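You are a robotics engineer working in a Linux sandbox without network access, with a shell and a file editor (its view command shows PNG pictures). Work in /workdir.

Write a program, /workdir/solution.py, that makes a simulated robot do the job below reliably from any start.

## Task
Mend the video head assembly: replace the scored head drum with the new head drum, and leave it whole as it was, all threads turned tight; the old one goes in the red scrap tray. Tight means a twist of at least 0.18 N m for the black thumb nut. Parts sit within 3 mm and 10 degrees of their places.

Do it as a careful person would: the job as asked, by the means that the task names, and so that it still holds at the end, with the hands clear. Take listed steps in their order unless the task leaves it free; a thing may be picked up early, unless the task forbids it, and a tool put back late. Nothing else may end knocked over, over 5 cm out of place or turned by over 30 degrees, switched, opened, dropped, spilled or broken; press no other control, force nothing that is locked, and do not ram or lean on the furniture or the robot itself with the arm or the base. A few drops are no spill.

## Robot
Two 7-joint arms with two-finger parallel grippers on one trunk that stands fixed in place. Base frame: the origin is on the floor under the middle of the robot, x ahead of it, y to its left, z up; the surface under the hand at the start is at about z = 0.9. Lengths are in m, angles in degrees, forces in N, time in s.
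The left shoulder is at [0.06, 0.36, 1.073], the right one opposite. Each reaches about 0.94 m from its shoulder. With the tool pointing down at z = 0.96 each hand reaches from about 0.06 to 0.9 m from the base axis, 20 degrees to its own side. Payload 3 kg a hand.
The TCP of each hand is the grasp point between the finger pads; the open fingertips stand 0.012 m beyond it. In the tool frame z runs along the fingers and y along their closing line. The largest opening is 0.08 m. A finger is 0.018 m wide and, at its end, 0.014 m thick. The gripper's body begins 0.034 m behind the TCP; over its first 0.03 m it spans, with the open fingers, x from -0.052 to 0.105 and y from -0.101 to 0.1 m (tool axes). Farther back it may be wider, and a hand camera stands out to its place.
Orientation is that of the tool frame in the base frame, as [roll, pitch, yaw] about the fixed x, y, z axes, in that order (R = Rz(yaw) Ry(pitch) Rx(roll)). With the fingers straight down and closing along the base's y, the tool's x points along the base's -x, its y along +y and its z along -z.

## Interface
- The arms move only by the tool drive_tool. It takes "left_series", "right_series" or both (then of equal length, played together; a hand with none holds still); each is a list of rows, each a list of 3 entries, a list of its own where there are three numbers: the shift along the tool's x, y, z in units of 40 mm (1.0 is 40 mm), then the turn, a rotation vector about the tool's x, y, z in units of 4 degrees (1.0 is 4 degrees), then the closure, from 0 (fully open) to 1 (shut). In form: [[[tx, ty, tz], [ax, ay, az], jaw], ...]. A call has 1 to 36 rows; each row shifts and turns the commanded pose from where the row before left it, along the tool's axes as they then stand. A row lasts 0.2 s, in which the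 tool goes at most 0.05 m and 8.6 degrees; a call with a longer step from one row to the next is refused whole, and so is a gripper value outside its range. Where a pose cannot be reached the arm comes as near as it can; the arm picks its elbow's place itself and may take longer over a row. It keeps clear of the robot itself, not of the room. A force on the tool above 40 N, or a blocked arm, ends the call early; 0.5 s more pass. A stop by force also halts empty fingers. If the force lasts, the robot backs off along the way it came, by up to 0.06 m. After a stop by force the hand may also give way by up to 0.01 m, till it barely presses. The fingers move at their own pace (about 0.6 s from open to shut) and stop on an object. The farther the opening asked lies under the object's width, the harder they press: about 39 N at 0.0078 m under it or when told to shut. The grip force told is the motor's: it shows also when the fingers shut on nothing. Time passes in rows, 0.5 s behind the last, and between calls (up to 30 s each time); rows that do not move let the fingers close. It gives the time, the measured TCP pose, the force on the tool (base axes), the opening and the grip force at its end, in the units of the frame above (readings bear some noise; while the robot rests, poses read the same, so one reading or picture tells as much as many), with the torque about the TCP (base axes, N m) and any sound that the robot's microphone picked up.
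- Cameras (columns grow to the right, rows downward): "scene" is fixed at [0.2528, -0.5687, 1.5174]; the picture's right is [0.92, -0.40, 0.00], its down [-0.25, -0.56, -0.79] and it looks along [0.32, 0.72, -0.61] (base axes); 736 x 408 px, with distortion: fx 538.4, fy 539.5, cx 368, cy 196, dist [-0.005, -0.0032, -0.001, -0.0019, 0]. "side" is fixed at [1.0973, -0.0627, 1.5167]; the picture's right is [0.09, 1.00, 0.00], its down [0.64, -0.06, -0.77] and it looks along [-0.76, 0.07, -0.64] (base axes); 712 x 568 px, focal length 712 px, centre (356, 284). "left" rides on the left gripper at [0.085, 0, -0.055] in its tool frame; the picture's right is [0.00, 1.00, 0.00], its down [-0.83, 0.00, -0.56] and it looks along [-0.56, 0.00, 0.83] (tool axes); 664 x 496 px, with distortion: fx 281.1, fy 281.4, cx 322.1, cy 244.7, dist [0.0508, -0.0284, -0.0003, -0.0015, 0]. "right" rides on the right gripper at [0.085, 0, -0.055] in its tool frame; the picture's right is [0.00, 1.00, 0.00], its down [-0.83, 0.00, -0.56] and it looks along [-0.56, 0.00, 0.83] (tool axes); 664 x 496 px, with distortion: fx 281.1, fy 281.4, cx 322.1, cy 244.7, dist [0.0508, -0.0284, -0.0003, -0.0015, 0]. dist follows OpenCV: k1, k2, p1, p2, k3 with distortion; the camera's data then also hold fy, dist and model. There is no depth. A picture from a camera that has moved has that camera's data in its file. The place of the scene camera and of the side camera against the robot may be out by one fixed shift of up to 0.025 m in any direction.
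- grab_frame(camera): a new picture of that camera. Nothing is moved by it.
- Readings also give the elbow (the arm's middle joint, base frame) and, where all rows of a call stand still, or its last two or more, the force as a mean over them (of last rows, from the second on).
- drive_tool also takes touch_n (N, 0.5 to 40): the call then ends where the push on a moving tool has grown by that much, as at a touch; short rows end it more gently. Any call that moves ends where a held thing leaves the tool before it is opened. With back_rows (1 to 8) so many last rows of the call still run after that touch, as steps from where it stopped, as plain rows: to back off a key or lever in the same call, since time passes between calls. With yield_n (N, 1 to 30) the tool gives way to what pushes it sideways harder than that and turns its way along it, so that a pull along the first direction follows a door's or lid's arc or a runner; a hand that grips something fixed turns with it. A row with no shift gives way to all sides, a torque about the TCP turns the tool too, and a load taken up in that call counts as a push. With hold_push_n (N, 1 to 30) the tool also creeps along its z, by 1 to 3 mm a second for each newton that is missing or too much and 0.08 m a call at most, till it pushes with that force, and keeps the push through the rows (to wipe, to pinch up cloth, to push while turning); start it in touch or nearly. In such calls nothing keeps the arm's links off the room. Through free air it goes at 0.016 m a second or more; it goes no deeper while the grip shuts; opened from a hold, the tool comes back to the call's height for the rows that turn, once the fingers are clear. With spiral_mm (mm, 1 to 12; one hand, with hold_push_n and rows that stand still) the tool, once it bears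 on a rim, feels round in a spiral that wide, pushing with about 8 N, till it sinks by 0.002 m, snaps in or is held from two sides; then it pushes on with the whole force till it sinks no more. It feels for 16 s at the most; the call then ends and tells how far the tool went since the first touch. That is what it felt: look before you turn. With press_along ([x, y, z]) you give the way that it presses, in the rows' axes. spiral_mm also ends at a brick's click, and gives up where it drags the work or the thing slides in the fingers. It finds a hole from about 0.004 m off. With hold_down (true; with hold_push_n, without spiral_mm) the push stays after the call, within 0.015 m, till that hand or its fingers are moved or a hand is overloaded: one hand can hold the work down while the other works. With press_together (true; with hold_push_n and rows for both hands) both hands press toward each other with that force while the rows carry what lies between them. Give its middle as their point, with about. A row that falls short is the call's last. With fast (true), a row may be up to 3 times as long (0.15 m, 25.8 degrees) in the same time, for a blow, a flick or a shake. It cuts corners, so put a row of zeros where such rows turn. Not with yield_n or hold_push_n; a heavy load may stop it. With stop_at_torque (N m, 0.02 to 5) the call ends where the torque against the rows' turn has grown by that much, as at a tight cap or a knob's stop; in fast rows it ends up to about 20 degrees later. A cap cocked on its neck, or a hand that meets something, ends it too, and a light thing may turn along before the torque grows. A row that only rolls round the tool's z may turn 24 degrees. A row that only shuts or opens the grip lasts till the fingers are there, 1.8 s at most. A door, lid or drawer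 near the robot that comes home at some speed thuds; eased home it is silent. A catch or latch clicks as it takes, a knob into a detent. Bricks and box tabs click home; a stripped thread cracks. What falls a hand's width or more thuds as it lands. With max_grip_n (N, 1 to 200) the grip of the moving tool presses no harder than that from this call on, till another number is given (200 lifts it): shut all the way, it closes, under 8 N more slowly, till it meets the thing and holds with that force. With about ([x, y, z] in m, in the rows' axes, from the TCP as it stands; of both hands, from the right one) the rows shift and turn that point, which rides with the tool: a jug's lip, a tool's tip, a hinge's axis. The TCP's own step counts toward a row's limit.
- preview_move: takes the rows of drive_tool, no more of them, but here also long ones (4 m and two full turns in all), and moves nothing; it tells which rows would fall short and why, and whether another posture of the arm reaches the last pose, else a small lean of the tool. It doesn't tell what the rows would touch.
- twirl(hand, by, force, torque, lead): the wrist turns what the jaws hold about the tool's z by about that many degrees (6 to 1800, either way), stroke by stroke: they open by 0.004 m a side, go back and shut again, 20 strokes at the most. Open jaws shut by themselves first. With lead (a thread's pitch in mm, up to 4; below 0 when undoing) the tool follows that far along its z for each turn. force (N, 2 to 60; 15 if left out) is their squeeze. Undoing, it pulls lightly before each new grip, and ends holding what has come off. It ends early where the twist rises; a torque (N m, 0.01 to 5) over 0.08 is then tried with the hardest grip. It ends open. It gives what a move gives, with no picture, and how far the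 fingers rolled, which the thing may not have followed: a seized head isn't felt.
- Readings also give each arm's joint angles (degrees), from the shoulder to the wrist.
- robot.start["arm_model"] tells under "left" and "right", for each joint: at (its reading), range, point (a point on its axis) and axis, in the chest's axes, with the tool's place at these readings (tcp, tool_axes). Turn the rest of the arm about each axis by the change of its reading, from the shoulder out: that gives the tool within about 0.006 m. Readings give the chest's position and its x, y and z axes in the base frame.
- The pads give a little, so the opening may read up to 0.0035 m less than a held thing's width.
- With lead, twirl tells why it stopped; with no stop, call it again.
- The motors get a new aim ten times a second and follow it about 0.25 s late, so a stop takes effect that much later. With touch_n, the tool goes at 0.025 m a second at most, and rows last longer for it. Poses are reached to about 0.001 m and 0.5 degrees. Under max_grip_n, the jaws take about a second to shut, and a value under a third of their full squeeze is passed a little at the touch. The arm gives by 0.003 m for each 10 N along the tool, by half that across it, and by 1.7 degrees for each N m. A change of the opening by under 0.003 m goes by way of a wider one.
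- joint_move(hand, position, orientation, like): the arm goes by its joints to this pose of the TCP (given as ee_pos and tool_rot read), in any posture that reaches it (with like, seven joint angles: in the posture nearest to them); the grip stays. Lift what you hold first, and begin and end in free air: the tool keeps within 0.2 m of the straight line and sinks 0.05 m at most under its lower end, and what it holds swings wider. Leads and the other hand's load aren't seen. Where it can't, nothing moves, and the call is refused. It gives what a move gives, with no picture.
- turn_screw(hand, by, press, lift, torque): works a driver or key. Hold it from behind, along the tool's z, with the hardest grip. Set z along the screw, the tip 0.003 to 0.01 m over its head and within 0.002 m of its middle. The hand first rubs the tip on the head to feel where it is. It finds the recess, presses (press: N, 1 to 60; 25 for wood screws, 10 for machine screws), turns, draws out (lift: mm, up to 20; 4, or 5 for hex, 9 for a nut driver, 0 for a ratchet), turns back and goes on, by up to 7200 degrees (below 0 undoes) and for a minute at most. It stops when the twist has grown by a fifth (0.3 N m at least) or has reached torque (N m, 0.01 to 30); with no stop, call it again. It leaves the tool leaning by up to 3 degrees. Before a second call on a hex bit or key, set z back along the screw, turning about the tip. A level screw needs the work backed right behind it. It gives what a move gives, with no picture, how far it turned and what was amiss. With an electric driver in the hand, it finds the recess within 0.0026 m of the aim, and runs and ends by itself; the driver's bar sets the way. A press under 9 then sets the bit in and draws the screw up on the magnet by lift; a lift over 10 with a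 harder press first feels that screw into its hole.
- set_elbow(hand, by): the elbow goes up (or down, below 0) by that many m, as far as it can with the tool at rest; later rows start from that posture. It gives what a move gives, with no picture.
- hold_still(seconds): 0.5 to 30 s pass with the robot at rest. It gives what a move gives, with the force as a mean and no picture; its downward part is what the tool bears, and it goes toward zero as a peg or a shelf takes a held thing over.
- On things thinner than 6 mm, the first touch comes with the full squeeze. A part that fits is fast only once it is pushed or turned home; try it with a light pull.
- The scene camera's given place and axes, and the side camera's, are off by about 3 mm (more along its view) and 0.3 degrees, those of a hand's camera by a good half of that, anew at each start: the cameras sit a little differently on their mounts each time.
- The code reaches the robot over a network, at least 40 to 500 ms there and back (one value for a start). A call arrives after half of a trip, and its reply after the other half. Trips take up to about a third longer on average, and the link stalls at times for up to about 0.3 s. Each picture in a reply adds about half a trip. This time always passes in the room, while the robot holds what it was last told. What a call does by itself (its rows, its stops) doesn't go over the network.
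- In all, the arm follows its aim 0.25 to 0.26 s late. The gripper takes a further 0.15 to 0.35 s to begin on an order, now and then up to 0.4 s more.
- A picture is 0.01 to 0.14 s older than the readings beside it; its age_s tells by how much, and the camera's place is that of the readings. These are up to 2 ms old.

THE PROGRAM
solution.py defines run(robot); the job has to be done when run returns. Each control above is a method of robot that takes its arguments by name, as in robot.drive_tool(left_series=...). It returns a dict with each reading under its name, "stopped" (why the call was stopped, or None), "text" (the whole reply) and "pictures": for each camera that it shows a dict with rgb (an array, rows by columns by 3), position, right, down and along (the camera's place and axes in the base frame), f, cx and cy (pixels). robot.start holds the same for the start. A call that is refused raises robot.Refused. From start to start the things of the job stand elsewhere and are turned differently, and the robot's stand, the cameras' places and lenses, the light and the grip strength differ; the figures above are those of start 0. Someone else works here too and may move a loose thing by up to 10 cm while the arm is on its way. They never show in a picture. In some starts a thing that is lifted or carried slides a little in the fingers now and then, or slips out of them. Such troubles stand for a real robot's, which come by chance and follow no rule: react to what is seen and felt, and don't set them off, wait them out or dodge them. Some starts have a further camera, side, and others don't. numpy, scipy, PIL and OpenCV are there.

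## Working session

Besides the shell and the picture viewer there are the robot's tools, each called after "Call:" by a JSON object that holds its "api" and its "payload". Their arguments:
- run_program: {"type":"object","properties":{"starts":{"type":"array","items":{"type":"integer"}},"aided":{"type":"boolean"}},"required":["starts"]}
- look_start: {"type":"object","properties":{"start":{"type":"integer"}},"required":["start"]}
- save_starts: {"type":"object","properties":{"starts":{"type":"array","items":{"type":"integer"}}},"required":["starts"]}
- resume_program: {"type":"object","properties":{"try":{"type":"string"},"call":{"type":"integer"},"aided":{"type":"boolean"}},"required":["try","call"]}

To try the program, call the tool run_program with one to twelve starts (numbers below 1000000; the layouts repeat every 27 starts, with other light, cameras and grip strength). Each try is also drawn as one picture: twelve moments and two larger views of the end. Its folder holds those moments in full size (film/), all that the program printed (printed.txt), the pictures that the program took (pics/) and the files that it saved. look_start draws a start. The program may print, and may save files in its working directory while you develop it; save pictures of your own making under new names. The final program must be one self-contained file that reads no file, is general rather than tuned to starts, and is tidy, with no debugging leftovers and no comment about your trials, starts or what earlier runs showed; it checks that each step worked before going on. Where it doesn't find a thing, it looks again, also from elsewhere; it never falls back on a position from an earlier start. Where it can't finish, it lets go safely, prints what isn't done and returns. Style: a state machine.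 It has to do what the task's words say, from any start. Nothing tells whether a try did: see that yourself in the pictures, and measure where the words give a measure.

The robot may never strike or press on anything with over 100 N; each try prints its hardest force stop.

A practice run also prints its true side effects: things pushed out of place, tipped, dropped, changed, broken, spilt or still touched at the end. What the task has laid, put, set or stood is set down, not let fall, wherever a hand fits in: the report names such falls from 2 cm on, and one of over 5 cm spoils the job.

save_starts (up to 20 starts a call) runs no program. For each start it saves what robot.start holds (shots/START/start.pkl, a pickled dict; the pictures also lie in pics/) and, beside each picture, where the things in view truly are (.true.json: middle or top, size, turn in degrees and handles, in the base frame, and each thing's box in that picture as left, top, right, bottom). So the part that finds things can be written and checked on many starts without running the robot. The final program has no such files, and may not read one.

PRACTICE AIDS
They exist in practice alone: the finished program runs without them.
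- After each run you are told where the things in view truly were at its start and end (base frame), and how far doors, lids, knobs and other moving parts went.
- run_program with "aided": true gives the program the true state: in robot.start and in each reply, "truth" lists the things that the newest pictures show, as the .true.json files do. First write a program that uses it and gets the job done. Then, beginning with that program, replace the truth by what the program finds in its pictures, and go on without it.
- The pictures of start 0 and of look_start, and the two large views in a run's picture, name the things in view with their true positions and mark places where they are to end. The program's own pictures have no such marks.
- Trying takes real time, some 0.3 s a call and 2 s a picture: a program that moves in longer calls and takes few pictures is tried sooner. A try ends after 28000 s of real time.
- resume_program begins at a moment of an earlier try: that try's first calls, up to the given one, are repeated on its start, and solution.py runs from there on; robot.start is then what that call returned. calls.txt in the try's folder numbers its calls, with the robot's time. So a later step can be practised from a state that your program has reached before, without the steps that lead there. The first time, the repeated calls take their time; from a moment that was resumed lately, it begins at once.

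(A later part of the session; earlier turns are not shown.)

```bash
cd /workdir && ls && wc -l src/*.py src_v1/*.py dev/*.py && cat build.sh && cat src/a_things.py
```

```text
an.py
build.sh
cams.py
crop.py
dev
ed.py
final.py
fing.py
lg.py
mont.py
ov.py
pics
runs
shots
solution.py
src
src_v1
start0
summ.py
v
   209 src/a_things.py
   306 src/b_sight.py
    98 src/c_room.py
   174 src/d_arm.py
   713 src/e_job.py
   190 src_v1/a_things.py
   296 src_v1/b_sight.py
    98 src_v1/c_room.py
   174 src_v1/d_arm.py
   713 src_v1/e_job.py
    24 dev/col.py
    61 dev/debug.py
    18 dev/e1.py
    44 dev/e2.py
    41 dev/e3.py
    31 dev/e4.py
    35 dev/e5.py
    17 dev/e6.py
    33 dev/f1.py
    15 dev/gr.py
    26 dev/kv.py
    56 dev/lib.py
    21 dev/meas.py
    18 dev/odd.py
    28 dev/t1.py
    12 dev/t10.py
     7 dev/t11.py
    17 dev/t12.py
    20 dev/t13.py
    10 dev/t14.py
    55 dev/t2.py
    18 dev/t20.py
    26 dev/t3.py
    20 dev/t4.py
    13 dev/t5.py
     8 dev/t6.py
    15 dev/t7.py
    26 dev/t8.py
     9 dev/t9.py
    27 dev/tv.py
    31 dev/x1.py
    67 dev/x_drop.py
  3820 total
cd /workdir; cat src/a_things.py src/b_sight.py src/c_room.py src/d_arm.py src/e_job.py > final.py
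if [ "$1" = final ]; then cp final.py solution.py; else cat final.py dev/debug.py $2 > solution.py; fi
"""Replaces the scored drum of the video head assembly with the new one.

The hand cameras find every thing by matching a small model of it. A state machine strips
the stand, scraps the old drum and builds the stack up again, checking each step by sight
and by touch. Lengths are in m, angles in degrees, forces in N.
"""
from dataclasses import dataclass, replace
from itertools import product

import cv2
import numpy as np
from scipy.spatial.transform import Rotation

BENCH = 0.9
UP = np.array([0.0, 0.0, 1.0])
SIDE = {"left": 1, "right": -1}


def turned(yaw):
    return Rotation.from_euler("z", yaw, degrees=True).as_matrix()


def wrap(angle, period=360):
    return (angle + period / 2) % period - period / 2


def heading(vector):
    return np.degrees(np.arctan2(vector[..., 1], vector[..., 0]))


def span(vector):
    """Length of a vector, seen from above."""
    return np.hypot(vector[..., 0], vector[..., 1])


# ---------------------------------------------------------------------------- the things

WOOD = (145, 110, 75)
TEAL = (54, 73, 82)
PAPER = (190, 178, 165)
SILVER = (150, 142, 135)
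GREEN = (48, 95, 53)
BROWN = (112, 84, 66)
BRASS = (160, 112, 24)
BLACK = (28, 26, 27)
ORANGE = (200, 98, 42)
COPPER = (195, 125, 75)
RED = (112, 32, 28)
CLOTH = (73, 95, 120)
DULL = (105, 95, 82)        # between the wood and the stand's plate


@dataclass(frozen=True)
class Shape:
    """An upright cylinder (size: radius) or box (size: two half lengths); a mark if flat."""
    size: tuple
    low: float
    high: float
    colour: tuple = None
    around: tuple = None        # the colour beside it, where its outline is plain to see
    at: tuple = (0.0, 0.0)
    shiny: bool = False         # then any change of colour counts as its outline
    sharp: bool = False         # then its upright sides belong to its outline

    def raised(self, height, x=0.0):
        return replace(self, low=self.low + height, high=self.high + height,
                       at=(self.at[0] + x, self.at[1]))

    def upended(self, height):
        return replace(self, low=height - self.high, high=height - self.low)

    def outline(self, step=0.0015):
        """Points around the shape, anticlockwise from above, and their outward directions."""
        if len(self.size) == 1:
            angles = np.linspace(0, 2 * np.pi, max(20, int(6.3 * self.size[0] / step)), False)
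            out = np.c_[np.cos(angles), np.sin(angles)]
            return self.at + self.size[0] * out, out
        points, out = [], []
        for axis, sign in ((0, 1), (1, 1), (0, -1), (1, -1)):
            half = self.size[1 - axis] - 0.0015
            along = np.linspace(-half, half, int(2 * half / step) + 2)
            normal = sign * np.eye(2)[axis]
            points.append(self.at + self.size[axis] * normal + np.outer(along, normal[::-1] * [-1, 1]))
            out.append(np.tile(normal, (len(along), 1)))
        return np.vstack(points), np.vstack(out)

    def covers(self, points, margin=0.0):
        offset = points[..., :2] - self.at
        if len(self.size) == 1:
            return span(offset) <= self.size[0] + margin
        return span(np.maximum(np.abs(offset) - self.size, 0)) <= margin

    def hides(self, eye, points, inset=0.0008):
        """Which of the points lie behind this shape for an eye."""
        rays = points - eye
        rays = np.where(np.abs(rays) < 1e-9, 1e-9, rays)
        start = eye[:2] - self.at
        faces = np.array([[self.high - inset], [self.low + inset]]) - eye[2]
        first, last = np.clip(np.sort(faces / rays[:, 2], axis=0), 0, 1)
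        if len(self.size) == 1:
            length = span(rays) ** 2
            middle = -rays[:, :2] @ start / length
            half = middle ** 2 - (start @ start - (self.size[0] - inset) ** 2) / length
            root = np.sqrt(np.maximum(half, 0))
            return (half > 0) & (np.maximum(first, middle - root) < np.minimum(last, middle + root))
        reach = (np.array(self.size) - inset) * np.sign(rays[:, :2])
        enter, leave = (-reach - start) / rays[:, :2], (reach - start) / rays[:, :2]
        return np.maximum(first, enter.max(1)) < np.minimum(last, leave.min(1))


@dataclass
class Pose:
    """Where the middle of a thing's foot is, and how the thing is turned."""
    position: np.ndarray
    rotation: np.ndarray

    @staticmethod
    def upright(position, yaw=0.0):
        return Pose(np.array(position, float), turned(yaw))

    @property
    def yaw(self):
        return heading(self.rotation[:, 0])

    @property
    def lean(self):
        return np.degrees(np.arccos(np.clip(self.rotation[2, 2], -1, 1)))

    def to_base(self, points):
        return np.asarray(points) @ self.rotation.T + self.position

    def to_own(self, points):
        return (points - self.position) @ self.rotation

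    def carrying(self, inner):
        return Pose(self.to_base(inner.position), self.rotation @ inner.rotation)

    def relative(self, outer):
        return Pose(outer.to_own(self.position), outer.rotation.T @ self.rotation)


@dataclass(eq=False)
class Thing:
    name: str
    shapes: list
    face: float                 # height of the face by which it is searched for
    period: float = 0           # the turn after which it looks the same; 0 if it is round
    width: float = 0.0          # between the fingers
    seat: tuple = None          # its place on the stand
    place: str = "bench"        # bench, stand, hand, tray, astray (not upright there) or lost
    pose: Pose = None

    @property
    def height(self):
        return max(shape.high for shape in self.shapes)

    @property
    def middle(self):
        return self.height / 2 * UP

    @property
    def hull(self):
        """Points along the lower and upper rims of its shapes, in its own frame."""
        return np.array([[*point, z] for shape in self.shapes if shape.high > shape.low
                         for point in shape.outline(0.005)[0] for z in (shape.low, shape.high)])


POST = -0.052
PIN = 0.0155
SPINDLE_TOP = 0.092


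def drum_shapes(colour):
    return [Shape((0.027,), 0, 0.016, SILVER),
            Shape((0.0244,), 0.016, 0.016, colour, SILVER),
            Shape((0.008,), 0.016, 0.016, SILVER, colour),
            Shape((0.0043,), 0.016, 0.016, BLACK, SILVER),
            Shape((0.0266,), 0, 0, SILVER, WOOD, shiny=True),
            Shape((0.0043,), 0, 0, BLACK, SILVER)]


def make_things():
    return dict(
        stand=Thing("stand", [
            Shape((0.065, 0.0549), 0.0049, 0.0162, TEAL, WOOD, at=(-0.003, 0)),
            Shape((0.0582, 0.0101), 0.0179, 0.0179, PAPER, TEAL, at=(-0.003, -0.0421)),
            Shape((0.027,), 0.03, 0.05),
            Shape((0.004,), 0.05, SPINDLE_TOP),
            Shape((0.007,), 0.016, SPINDLE_TOP, at=(POST, 0))], face=0.017, period=360),
        tray=Thing("scrap tray", [Shape((0.0487, 0.0487), 0.002, 0.025, RED, WOOD)],
                   face=0.014, period=90),
        old=Thing("scored drum", drum_shapes(BROWN), face=0.016, width=0.054,
                  seat=(0, 0, 0.05), place="stand"),
        new=Thing("new drum", drum_shapes(GREEN), face=0.016, width=0.054, seat=(0, 0, 0.05)),
        flywheel=Thing("flywheel", [
            Shape((0.0208,), 0, 0.012, BRASS, WOOD, sharp=True),
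            Shape((0.0043,), 0.012, 0.012, BLACK, BRASS),
            Shape((0.0043,), 0, 0, BLACK, BRASS)],
            face=0.012, width=0.041, seat=(0, 0, 0.066), place="stand"),
        nut=Thing("thumb nut", [
            Shape((0.0125,), 0.0035, 0.0137, BLACK, DULL, sharp=True),
            Shape((0.0078,), 0, 0.0035, BLACK, DULL)],
            face=0.009, width=0.025, seat=(0, 0, 0.078), place="stand"),
        brush=Thing("brush arm", [
            Shape((0.01, 0.01), 0.001, 0.02, ORANGE, WOOD, sharp=True),
            Shape((0.0235, 0.0039), 0.016, 0.0183, COPPER, WOOD, at=(0.0335, 0), shiny=True)],
            face=0.017, period=360, width=0.02, seat=(POST, 0, 0.081), place="stand"))
```

```bash
cd /workdir && cat src/b_sight.py
```

```text
# ---------------------------------------------------------------------------------- sight

# Brightness and two colour differences; colour counts for more, as shadows change it less.
OPPONENT = np.array([[0.28, 0.28, 0.28], [1.2, -1.2, 0.0], [0.5, 0.5, -1.0]], np.float32)


def opponent(rgb):
    return 150 * np.log1p(np.asarray(rgb, np.float32) / 40) @ OPPONENT.T


class View:
    """A picture of a hand camera, balanced on the wood of the bench."""

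    def __init__(self, picture, mount, opening, screen=None):
        self.picture = picture
        self.mount = mount          # shift and turn of the camera, shared by a hand's views
        self.screen = screen        # (shapes, pose, margin) of a thing that is in the way
        rgb = cv2.GaussianBlur(picture["rgb"].astype(np.float32), (0, 0), 0.7)
        rows, columns = np.indices(rgb.shape[:2])
        gap = picture["f"] * (opening / 2 - 0.005) / 0.105
        self.clear = (rows < 316) | ((np.abs(columns - picture["cx"]) < gap) & (rows < 462))
        self.rgb = rgb * self.balance(rgb[self.clear & self.like_wood(rgb, 0.1, 0.14)])
        self.colours = opponent(self.rgb)

    @staticmethod
    def balance(beige):
        """Gains that give the wood its usual colour. The floor is beige too, but paler."""
        if len(beige) < 3000:
            return 1
        paleness = beige[:, 2] / beige[:, 0]
        counts, bounds = np.histogram(paleness, np.arange(0.36, 0.68, 0.01))
        counts = np.convolve(counts, np.ones(5), "same")
        first = bounds[np.argmax(counts > min(0.4 * counts.max(), 15000))]
        wood = beige[(paleness > first - 0.02) & (paleness < first + 0.07)]
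        return np.float32(WOOD) / np.median(wood, axis=0)

    @staticmethod
    def like_wood(rgb, green, blue):
        red = np.maximum(rgb[..., 0], 1)
        return ((red > 45) & (np.abs(rgb[..., 1] / red - WOOD[1] / WOOD[0]) < green)
                & (np.abs(rgb[..., 2] / red - WOOD[2] / WOOD[0]) < blue))

    def hued(self, colour, tolerance):
        return span(self.colours[..., 1:] - opponent(colour)[1:]) < tolerance

    def camera(self, mount=None):
        mount = self.mount if mount is None else mount
        axes = np.column_stack([self.picture[key] for key in ("right", "down", "along")])
        return Pose(self.picture["position"] + axes @ mount[:3],
                    axes @ Rotation.from_rotvec(mount[3:]).as_matrix())

    def project(self, points, mount=None):
        """The pixels of points in the base frame; far outside for those out of sight."""
        picture = self.picture
        local = self.camera(mount).to_own(points)
        depth = np.maximum(local[..., 2], 1e-3)
        x, y = local[..., 0] / depth, local[..., 1] / depth
        k1, k2, p1, p2, k3 = picture.get("dist", np.zeros(5))
        square = np.minimum(x * x + y * y, 2.4)
        gain = 1 + square * (k1 + square * (k2 + square * k3))
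        u = x * gain + 2 * p1 * x * y + p2 * (square + 2 * x * x)
        v = y * gain + 2 * p2 * x * y + p1 * (square + 2 * y * y)
        pixels = np.stack([picture["f"] * u + picture["cx"],
                           picture.get("fy", picture["f"]) * v + picture["cy"]], axis=-1)
        return np.where((square < 2.4)[..., None], pixels, -1e3)

    @staticmethod
    def sample(image, pixels):
        return cv2.remap(image, pixels.astype(np.float32), None, cv2.INTER_LINEAR)

    def shows(self, points, mask=None):
        """Which points fall into the picture, clear of the hand and inside the mask."""
        flat = points.reshape(-1, 3)
        mask = self.clear if mask is None else mask & self.clear
        u, v = np.round(self.project(flat)).astype(int).T
        seen = (u > 2) & (v > 2) & (u < mask.shape[1] - 3) & (v < mask.shape[0] - 3)
        seen[seen] = mask[v[seen], u[seen]]
        if self.screen:
            shapes, pose, margin = self.screen
            seen &= ~hidden(shapes, pose.to_own(self.camera().position), pose.to_own(flat), -margin)
        return seen.reshape(points.shape[:-1])


def hidden(shapes, eye, points, inset=0.0008):
    behind = np.zeros(len(points), bool)
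    for shape in shapes:
        if shape.high > shape.low:
            behind |= shape.hides(eye, points, inset)
    return behind


def silhouette(shape, eye):
    """Points on the outline of a shape as an eye sees it, and the outline's direction there."""
    rim, out = shape.outline()
    bevel = min(0.0005, (shape.high - shape.low) / 2)
    facing = np.sum((eye[:2] - rim) * out, axis=1) > 0
    onward = np.c_[-out[:, 1], out[:, 0], np.zeros(len(out))]
    points, along = [], []
    for z, open_face, sign in ((shape.high - bevel, eye[2] > shape.high, 1),
                               (shape.low + bevel, eye[2] < shape.low, -1)):
        edge = facing != open_face
        points.append(np.c_[rim[edge], np.full(edge.sum(), z)])
        along.append(onward[edge] * (sign if open_face else -sign))
    for k in np.flatnonzero(facing != np.roll(facing, 1)) if shape.sharp else ():
        corner = rim[k] if len(shape.size) == 1 else (
            shape.at + (out[k] + out[k - 1]) * (np.array(shape.size) - bevel / 2))
        points.append([[*corner, z] for z in np.arange(shape.low + 0.002, shape.high - 0.001, 0.001)])
        along.append(np.tile(-UP if facing[k] else UP, (len(points[-1]), 1)))
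    return np.vstack(points), np.vstack(along)


def visible_edges(shapes, pose, view):
    """The outline points that a view shows (in the thing's frame), the outline's direction
    there and the change of colour that is expected across it."""
    eye = pose.to_own(view.camera().position)
    parts = [np.zeros((0, 9))]
    for shape in shapes:
        turned_away = shape.low == shape.high and (eye[2] > shape.high) != (shape.high > 0)
        if shape.around and not turned_away:
            points, along = silhouette(shape, eye)
            change = opponent(shape.colour) - opponent(shape.around)
            change *= 0 if shape.shiny else 1 / np.linalg.norm(change)
            alike = [other for other in shapes if other is not shape and other.colour == shape.colour
                     and shape.high > shape.low]
            plain = ~hidden(alike, eye, 2 * points - eye) & ~hidden(shapes, eye, points)
            parts.append(np.c_[points, along, np.tile(change, (len(points), 1))][plain])
    edges = np.vstack(parts)
    edges = edges[view.shows(pose.to_base(edges[:, :3]))]
    return edges[:, :3], edges[:, 3:6], edges[:, 6:]


def trace_edges(shapes, pose, view, reach, mount=None):
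    """Looks across each outline for the expected change of colour, within reach pixels."""
    points, along, change = visible_edges(shapes, pose, view)
    if not len(points):
        return points, np.zeros((0, 2)), np.zeros((0, 2)), np.zeros(0, bool)
    pixels = view.project(pose.to_base(points), mount)
    tangent = view.project(pose.to_base(points + 1e-4 * along), mount) - pixels
    normal = np.c_[-tangent[:, 1], tangent[:, 0]] / np.maximum(span(tangent), 1e-9)[:, None]
    steps = np.arange(-reach - 1.5, reach + 1.6, 0.5)
    profile = view.sample(view.colours, pixels[:, None] + steps[None, :, None] * normal[:, None])
    jump = profile[:, :-4] - profile[:, 4:]
    size = np.linalg.norm(jump, axis=2)
    strength = np.where(change.any(axis=1)[:, None], np.einsum("nkc,nc->nk", jump, change), size)
    inner = strength[:, 1:-1]
    peak = ((inner >= strength[:, :-2]) & (inner > strength[:, 2:]) & (inner > 9)
            & (inner > 0.5 * size[:, 1:-1]))
    offsets = steps[3:-3]
    best = np.argmax(peak * np.sqrt(np.abs(inner)) * (1 - 0.5 * (offsets / reach) ** 2), axis=1)
    before, top, after = (strength[np.arange(len(best)), best + k] for k in range(3))
    shift = offsets[best] + 0.25 * (after - before) / np.maximum(2 * top - before - after, 1e-6)
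    return points, normal, pixels + shift[:, None] * normal, peak.any(axis=1)


# How far a fit may be expected to go: shifts in m, then turns in radians.
FLAT = np.array([0.02, 0.02, 0, 0, 0, 0.3])
RAISED = np.array([0.02, 0.02, 0.01, 0, 0, 0.3])
FREE = np.array([0.02, 0.02, 0.01, 0.1, 0.1, 0.3])
LOOSE = np.array([0.02, 0.02, 0.02, 0.4, 0.4, 0.4])
CONVINCING = 0.5            # the share of its outline by which a thing counts as found
PLAIN = 0.72                # the share that leaves no doubt
MOUNT = np.array([0.002, 0.002, 0.003, 0.003, 0.003, 0.003])


@dataclass
class Match:
    pose: Pose
    mount: np.ndarray
    found: int                  # outline points that lie on an edge in the pictures
    shown: int                  # outline points that the pictures should show

    @property
    def share(self):
        return self.found / max(self.shown, 40)


def fit(shapes, pose, views, freedom=FLAT, calibrate=False, reaches=(12, 8, 5, 3, 2, 2)):
    """Moves a model, and the camera's mount if asked, until the outlines fit the pictures."""
    spread = np.r_[freedom, MOUNT * calibrate]
    free = np.flatnonzero(spread)
    start = views[0].mount.copy()
    values = np.r_[np.zeros(6), start * calibrate]

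    def posed(v):
        return Pose(pose.position + v[:3], Rotation.from_rotvec(v[3:6]).as_matrix() @ pose.rotation)

    def misses(v):
        model, mount = posed(v), v[6:] if calibrate else None
        return np.concatenate([
            np.sum((view.project(model.to_base(points), mount) - pixels) * normal, axis=1)
            for view, (points, normal, pixels, _) in zip(views, traces)])

    for reach in reaches:
        mount = values[6:] if calibrate else None
        traces = [trace_edges(shapes, posed(values), view, reach, mount) for view in views]
        found = np.concatenate([trace[3] for trace in traces])
        if found.sum() < 20:
            return Match(pose, start, 0, len(found))
        error, step = misses(values), np.zeros(len(free))
        slopes = np.column_stack([misses(values + 1e-3 * spread * np.eye(12)[k]) - error
                                  for k in free]) / 1e-3
        for _ in range(6):
            weight = 0.25 * found / (1 + ((error + slopes @ step) / (0.4 * reach)) ** 2) ** 2
            step = -np.linalg.solve(slopes.T * weight @ slopes + np.eye(len(free)),
                                    slopes.T * weight @ error + values[free] / spread[free])
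        values[free] += step * spread[free]
    return Match(posed(values), values[6:] if calibrate else start,
                 np.sum(found & (np.abs(misses(values)) < 1.5)), len(found))


def plane(xs, ys, z):
    x, y = np.meshgrid(xs, ys, indexing="ij")
    return np.dstack([x, y, np.full_like(x, z)])


def likely_poses(thing, view, foot, centre, radius):
    """Poses at which the thing, drawn from above, resembles a view laid flat on its face."""
    shapes = [shape for shape in thing.shapes if shape.colour and shape.high]
    size = max(span(shape.outline()[0]).max() for shape in shapes) + 0.008
    cell = np.clip(size / 22, 0.0015, 0.004)
    ticks = np.arange(-int(size / cell), int(size / cell) + 1) * cell
    around = np.arange(-radius - size, radius + size, cell)
    ground = plane(centre[0] + around, centre[1] + around, foot + thing.face)
    seen = view.shows(ground)
    rows, columns = (np.flatnonzero(seen.any(axis=axis)) for axis in (1, 0))
    if min(len(rows), len(columns)) < 3:
        return []
    crop = tuple(slice(max(index[0] - len(ticks), 0), index[-1] + len(ticks))
                 for index in (rows, columns))
    ground, seen = ground[crop], seen[crop]
    flat = np.where(seen[..., None], view.sample(view.colours, view.project(ground)), opponent(WOOD))
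    yaws = np.arange(0, thing.period, 10) if thing.period else [0]
    scores = []
    for yaw in yaws:
        points = plane(ticks, ticks, 0) @ turned(yaw)
        drawing = np.tile(opponent(WOOD), (len(ticks), len(ticks), 1))
        for shape in shapes:
            drawing[shape.covers(points)] = opponent(shape.colour)
        scores.append(cv2.matchTemplate(flat, drawing, cv2.TM_CCOEFF_NORMED))
    scores = np.array(scores)
    middles = ground[len(ticks) // 2:, len(ticks) // 2:][:scores.shape[1], :scores.shape[2]]
    scores *= seen[len(ticks) // 2:, len(ticks) // 2:][:scores.shape[1], :scores.shape[2]]
    poses = []
    while len(poses) < 5 and scores.max() > 0.35:
        k, i, j = np.unravel_index(scores.argmax(), scores.shape)
        poses.append(Pose.upright([*middles[i, j, :2], foot], yaws[k]))
        alike = np.abs(wrap(np.array(yaws) - yaws[k], thing.period or 360)) < 60
        scores[alike] *= span(middles - middles[i, j]) > 0.6 * size
    return poses


def search(thing, shapes, views, foot, centre, radius, allowed):
    """The pose of a thing that the views bear out best, or None."""
    tried, best, most = [], None, 0
    for view in views:
        for guess in likely_poses(thing, view, foot, centre, radius):
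            if not allowed(guess) or any(
                    span(guess.position - other.position) < 0.008
                    and abs(wrap(guess.yaw - other.yaw, thing.period or 1)) < 8 for other in tried):
                continue
            first = fit(shapes, guess, [view])
            if first.share < CONVINCING:
                continue
            tried.append(first.pose)
            matches = [fit(shapes, first.pose, [other], reaches=(8, 4, 2)) for other in views]
            support = sum(max(match.found - 0.4 * match.shown, -0.1 * match.shown)
                          for match in matches)
            if support > most and (not thing.seat or has_colour(thing, first.pose, view)):
                best, most = max(matches, key=lambda match: match.found).pose, support
    return best


def has_colour(thing, pose, view):
    """Whether the top of a part at this pose shows about its own hue."""
    shape = next(shape for shape in thing.shapes if shape.around and shape.high)
    rim = shape.outline()[0]
    points = pose.to_base(np.c_[shape.at + 0.8 * (rim - shape.at), np.full(len(rim), shape.high)])
    points = points[view.shows(points)]
    if not len(points):
        return False
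    colour = np.median(view.sample(view.rgb, view.project(points)[None])[0], axis=0)
    hues = [opponent(rgb)[1:] for rgb in (colour, shape.colour)]
    return np.linalg.norm(hues[0] - hues[1]) < 33 + 0.3 * np.linalg.norm(hues[1])


def hole_turn(pose, views):
    """Turns a drum's pose so that its x axis points at the hole for the pin, if that shows."""
    angles = np.arange(360)
    way = np.c_[np.cos(np.radians(angles)), np.sin(np.radians(angles)), np.zeros(360)]
    points = pose.to_base((PIN + np.linspace(-0.002, 0.002, 5))[:, None, None] * way + 0.016 * UP)
    odd = np.zeros(360)
    for view in views:
        if view.shows(points).all():
            ring = view.sample(view.colours, view.project(points)).mean(axis=0)
            beside = (np.roll(ring, 22, axis=0), np.roll(ring, -22, axis=0))
            odd += np.min([np.linalg.norm(ring - other, axis=1) for other in beside], axis=0)
    near = np.abs(wrap(angles[:, None] - angles))
    odd_near = (near <= 10) @ odd / 21
    peak = odd_near.argmax()
    if odd_near[peak] < max(8, 1.6 * odd_near[near[peak] > 45].max()):
        return None
    weight = np.clip(odd - 0.3 * odd_near[peak], 0, 0.5 * odd_near[peak]) * (near[peak] <= 20)
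    angle = peak + np.average(wrap(angles - peak), weights=weight)
    return Pose(pose.position, pose.rotation @ turned(angle))
```

```bash
cd /workdir && cat src/c_room.py src/d_arm.py
```

```text
# ---------------------------------------------------------------------- room for the hand

def box_points(xs, ys, zs, step=0.008):
    """Points on the underside and the two x faces of a box in the tool's frame."""
    axes = [np.linspace(a, b, int(np.ceil((b - a) / step)) + 1) for a, b in (xs, ys, zs)]
    points = np.stack(np.meshgrid(*axes, indexing="ij"), axis=-1)
    return np.vstack([face.reshape(-1, 3) for face in (points[0], points[-1], points[:, :, -1])])


PALM = np.vstack([box_points((-0.024, 0.024), (-0.103, 0.103), (-0.058, -0.034)),
                  box_points((-0.032, 0.032), (-0.103, 0.103), (-0.1, -0.06), 0.015),
                  box_points((-0.054, -0.03), (-0.017, 0.017), (-0.085, -0.04)),
                  box_points((0.03, 0.075), (-0.006, 0.006), (-0.07, -0.06)),
                  box_points((0.072, 0.112), (-0.014, 0.014), (-0.08, -0.044))])
FINGER = np.vstack([box_points((-0.009, 0.009), (0, 0.015), (-0.004, 0.012), 0.005),
                    box_points((-0.01, 0.01), (0.008, 0.022), (-0.016, -0.01), 0.005),
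                    box_points((-0.011, 0.011), (0.014, 0.028), (-0.034, -0.02), 0.005)])


def hand_points(opening):
    finger = FINGER + [0, opening / 2, 0]
    return np.vstack([PALM, finger, finger * [1, -1, 1]])


def underside(thing):
    """Points along the foot of a thing, in its own frame."""
    rim = np.vstack([shape.outline(0.005)[0] for shape in thing.shapes])
    return np.c_[rim, np.full(len(rim), 0.002)]


class Room:
    """How high things may stand on the bench: space is free where wood shows through it."""

    CELL = 0.004
    XS, YS = np.arange(0.3, 1.1, CELL), np.arange(-0.8, 0.8, CELL)
    LEVELS = np.arange(0, 0.11, 0.012)

    def __init__(self):
        self.ground = plane(self.XS, self.YS, BENCH)
        self.free = np.zeros((len(self.LEVELS),) + self.ground.shape[:2], bool)
        self.seen, self.bare = np.zeros((2,) + self.ground.shape[:2])
        self.edge = self.XS[0]

    def carve(self, view):
        wood = view.like_wood(view.rgb, 0.06, 0.09)
        low = wood | view.hued(RED, 40) | view.hued(CLOTH, 13)
        wood, low = (cv2.erode(np.uint8(mask), np.ones((5, 5))) > 0 for mask in (wood, low))
        for level, free in zip(self.LEVELS, self.free):
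            free[~free] = view.shows(self.ground[~free] + level * UP, low if level > 0.02 else wood)
        self.seen += view.shows(self.ground)
        self.bare += view.shows(self.ground, wood)

    def find_edge(self, inside):
        """Follows the wood from a point on the bench back to the bench's front edge."""
        share = self.bare.sum(axis=1) / np.maximum(self.seen.sum(axis=1), 1)
        front = self.XS <= inside[0]
        self.edge = self.XS[front & (share < 0.25 * share[front].max())].max(initial=self.XS[0])
        self.edge = min(self.edge, inside[0] - 0.04)
        self.free[:, self.XS < self.edge + 0.02] = True

    def forget(self, thing):
        """Takes a thing out of the fixed surroundings; its model stands in for it."""
        self.free[:, thing.shapes[0].covers(thing.pose.to_own(self.ground), 0.02)] = True

    def heights(self, things):
        heights = np.where(self.free.any(axis=0), self.LEVELS[self.free.argmax(axis=0)], 0.11)
        for thing in things:
            near = span(self.ground - thing.pose.position) < 0.1
            own, local = thing.pose.to_own(self.ground[near]), heights[near]
            for shape in thing.shapes:
                top = thing.pose.position[2] + shape.high - BENCH
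                local = np.maximum(local, top * shape.covers(own, 0.001))
            heights[near] = local
        return heights.astype(np.float32)

    @classmethod
    def widened(cls, heights, margin, lift=0.0):
        size = 2 * round(margin / cls.CELL) + 1
        wide = cv2.dilate(heights, cv2.getStructuringElement(cv2.MORPH_ELLIPSE, (size, size)))
        return wide + lift * (wide > 0)

    @classmethod
    def at(cls, grid, points):
        cells = np.round((points[..., :2] - [cls.XS[0], cls.YS[0]]) / cls.CELL).astype(int)
        cells = np.clip(cells, 0, np.array(grid.shape) - 1)
        return grid[cells[..., 0], cells[..., 1]]


def crowding_of(heights):
    """A measure of how closely points come to what stands on the bench; 1 for each hit."""
    hit, close = Room.widened(heights, 0.004), Room.widened(heights, 0.016, 0.005)

    def crowding(points):
        height = np.maximum(points[..., 2] - BENCH, 0)
        return np.sum((height < Room.at(hit, points)) + 0.02 * (height < Room.at(close, points)), -1)
    return crowding


# ------------------------------------------------------------------------------- the arms

WIDE = 0.08                 # the largest opening
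REACH = 0.717               # from the shoulder to the wrist
WRIST_TURN = (-195, 105)    # the left tool's yaw against the arm's direction; right mirrored
GRIP, HARD_GRIP = 30, 50
ROW_SHIFT, ROW_TURN = 0.04, 7.5


class Setback(Exception):
    """A step went wrong in a way that another attempt may put right."""


def tool_rotation(yaw, tilt=0.0):
    """Fingers down; the camera looks toward yaw, and the fingers lean that way by tilt."""
    angles = np.stack(np.broadcast_arrays(yaw, np.negative(tilt)), axis=-1)
    return Rotation.from_euler("ZY", angles, degrees=True).as_matrix() * [-1, 1, -1]


class Arm:
    def __init__(self, robot, name, readings):
        self.robot, self.name = robot, name
        self.readings = readings            # shared by both arms
        self.side = SIDE[name]
        self.shoulder = np.array([0.06, 0.36 * self.side, 1.073])
        self.mount = np.zeros(6)
        self.calibrated = self.resting = False
        self.jaw = 0.0
        self.part = self.hold = None        # what it holds, and how, in the tool's frame

    def reading(self, key):
        return np.array(self.readings[f"{self.name}_{key}"], float)

    @property
    def position(self):
        return self.reading("ee_pos")

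    @property
    def pose(self):
        rotation = Rotation.from_euler("xyz", self.reading("tool_rot"), degrees=True)
        return Pose(self.position, rotation.as_matrix())

    @property
    def yaw(self):
        """The tool's yaw, counted on past a half turn as the last joint has it."""
        rough = self.bearing(self.position) + self.side * self.reading("joint angles")[6]
        return rough + wrap(heading(self.pose.rotation[:, 1]) - 90 - rough)

    @property
    def tilt(self):
        return np.degrees(np.arctan2(-self.pose.rotation[2, 0], -self.pose.rotation[2, 2]))

    @property
    def opening(self):
        return float(self.reading("gripper_width"))

    def bearing(self, position):
        return heading(position - self.shoulder)

    def stretch(self, position, yaw, tilt):
        """How far from the shoulder the wrist has to be for this pose of the tool."""
        along = tool_rotation(yaw, tilt)[..., 2]
        flange = position - 0.207 * along - self.shoulder
        depth = np.sum(flange * along, axis=-1)
        return np.hypot(depth, np.linalg.norm(flange - depth[..., None] * along, axis=-1) - 0.088)

    def strain(self, position, yaw, tilt):
        """A cost that rises near the limits of reach and wrist, and is infinite beyond."""
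        stretch = self.stretch(position, yaw, tilt)
        turn = self.side * (yaw - self.bearing(position))
        spare = np.minimum(turn - WRIST_TURN[0], WRIST_TURN[1] - turn)
        cost = np.maximum(stretch - REACH + 0.025, 0) * 80 + np.maximum(30 - spare, 0) * 0.01
        return np.where((stretch < REACH) & (spare > 0), cost, np.inf)

    def within_reach(self, position, yaw, tilt):
        """The position, drawn toward the shoulder as far as is needed to reach it."""
        inward = (self.shoulder - position) * [1, 1, 0]
        options = position + np.outer(np.arange(0, 0.3, 0.002), inward / span(inward))
        return options[np.argmax(self.stretch(options, yaw, tilt) < REACH)]

    def call(self, control, **arguments):
        """Runs a control, takes its readings and makes sure that a held part is still held."""
        reply = getattr(self.robot, control)(**arguments)
        self.readings.update(reply)
        if self.part and "held thing" in (reply["stopped"] or ""):
            self.readings.update(self.robot.hold_still(seconds=1.0))
        if self.part:
            self.part.pose = self.pose.carrying(self.hold)
            if self.opening < self.part.width - 0.008:
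                part, self.part = self.part, None
                part.place = "lost"
                raise Setback(f"the {part.name} slipped out of the fingers")
        return reply["stopped"]

    def rows(self, way, step=ROW_SHIFT):
        """Rows that lead from the present pose through (position, yaw, tilt) waypoints."""
        rows, rotation = [], self.pose.rotation
        last = np.r_[self.position, self.yaw, self.tilt]
        for position, yaw, tilt in way:
            change = np.r_[position, yaw, tilt] - last
            count = int(max(np.linalg.norm(change[:3]) / step, span(change[3:]) / ROW_TURN)) + 1
            for _ in range(count):
                last = last + change / count
                turn = Rotation.from_matrix(rotation.T @ tool_rotation(*last[3:]))
                turn = turn.as_rotvec(degrees=True)
                turn *= min(1, 8.4 / max(np.linalg.norm(turn), 1e-9))
                rows.append([(change[:3] @ rotation / count / 0.04).tolist(), (turn / 4).tolist(),
                             self.jaw])
                rotation = rotation @ Rotation.from_rotvec(turn, degrees=True).as_matrix()
        return rows

    def still(self, count):
        return [[[0, 0, 0], [0, 0, 0], self.jaw]] * count

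    def drive(self, rows, **options):
        """Plays rows; gives the reason if they were stopped."""
        for first in range(0, len(rows), 36):
            series = {f"{self.name}_series": rows[first:first + 36]}
            stopped = self.call("drive_tool", **series, **options)
            if stopped:
                return stopped
        return None

    def move(self, position, yaw=None, tilt=None, step=ROW_SHIFT, **options):
        yaw, tilt = self.yaw if yaw is None else yaw, self.tilt if tilt is None else tilt
        return self.drive(self.rows([(position, yaw, tilt)], step), **options)

    def settle(self, position, yaw, tilt, tolerance=0.0006):
        """Moves to a pose close by and corrects until the tool stands there."""
        for _ in range(4):
            if (np.linalg.norm(self.position - position) < tolerance
                    and np.hypot(self.yaw - yaw, self.tilt - tilt) < 0.6):
                return
            self.move(position, yaw, tilt, step=0.015)
        if np.linalg.norm(self.position - position) > 0.003:
            raise Setback(f"the {self.name} hand does not get to its place")

    def rise(self, height, step=0.015, **options):
        """Goes straight up to a height, if it is below that."""
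        if self.position[2] < height - 0.002:
            above = self.within_reach(np.r_[self.position[:2], height], self.yaw, self.tilt)
            return self.move(above, step=step, **options)
        return None

    def press(self, force, rows=None, **options):
        """Pushes straight down with a set force."""
        if abs(self.tilt) > 2:
            options["press_along"] = (-UP @ self.pose.rotation).tolist()
        return self.drive(rows or self.still(10), hold_push_n=force, **options)

    def sink(self, force):
        """Pushes down until the tool goes no deeper."""
        for _ in range(6):
            height = self.position[2]
            self.press(force)
            if height - self.position[2] < 0.0007:
                return

    def open(self, opening):
        self.part = None
        self.jaw = float(np.clip(1 - opening / WIDE, 0, 1))
        if abs(self.opening - min(opening, WIDE)) > 0.003:
            self.drive(self.still(1))

    def shut(self, force=GRIP):
        self.jaw = 1.0
        self.drive(self.still(1), max_grip_n=force)

    def look(self):
        picture = self.robot.grab_frame(camera=self.name)["pictures"][self.name]
        load = (self.part.shapes, self.part.pose, 0.003) if self.part else None
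        return View(picture, self.mount, self.opening, load)
```

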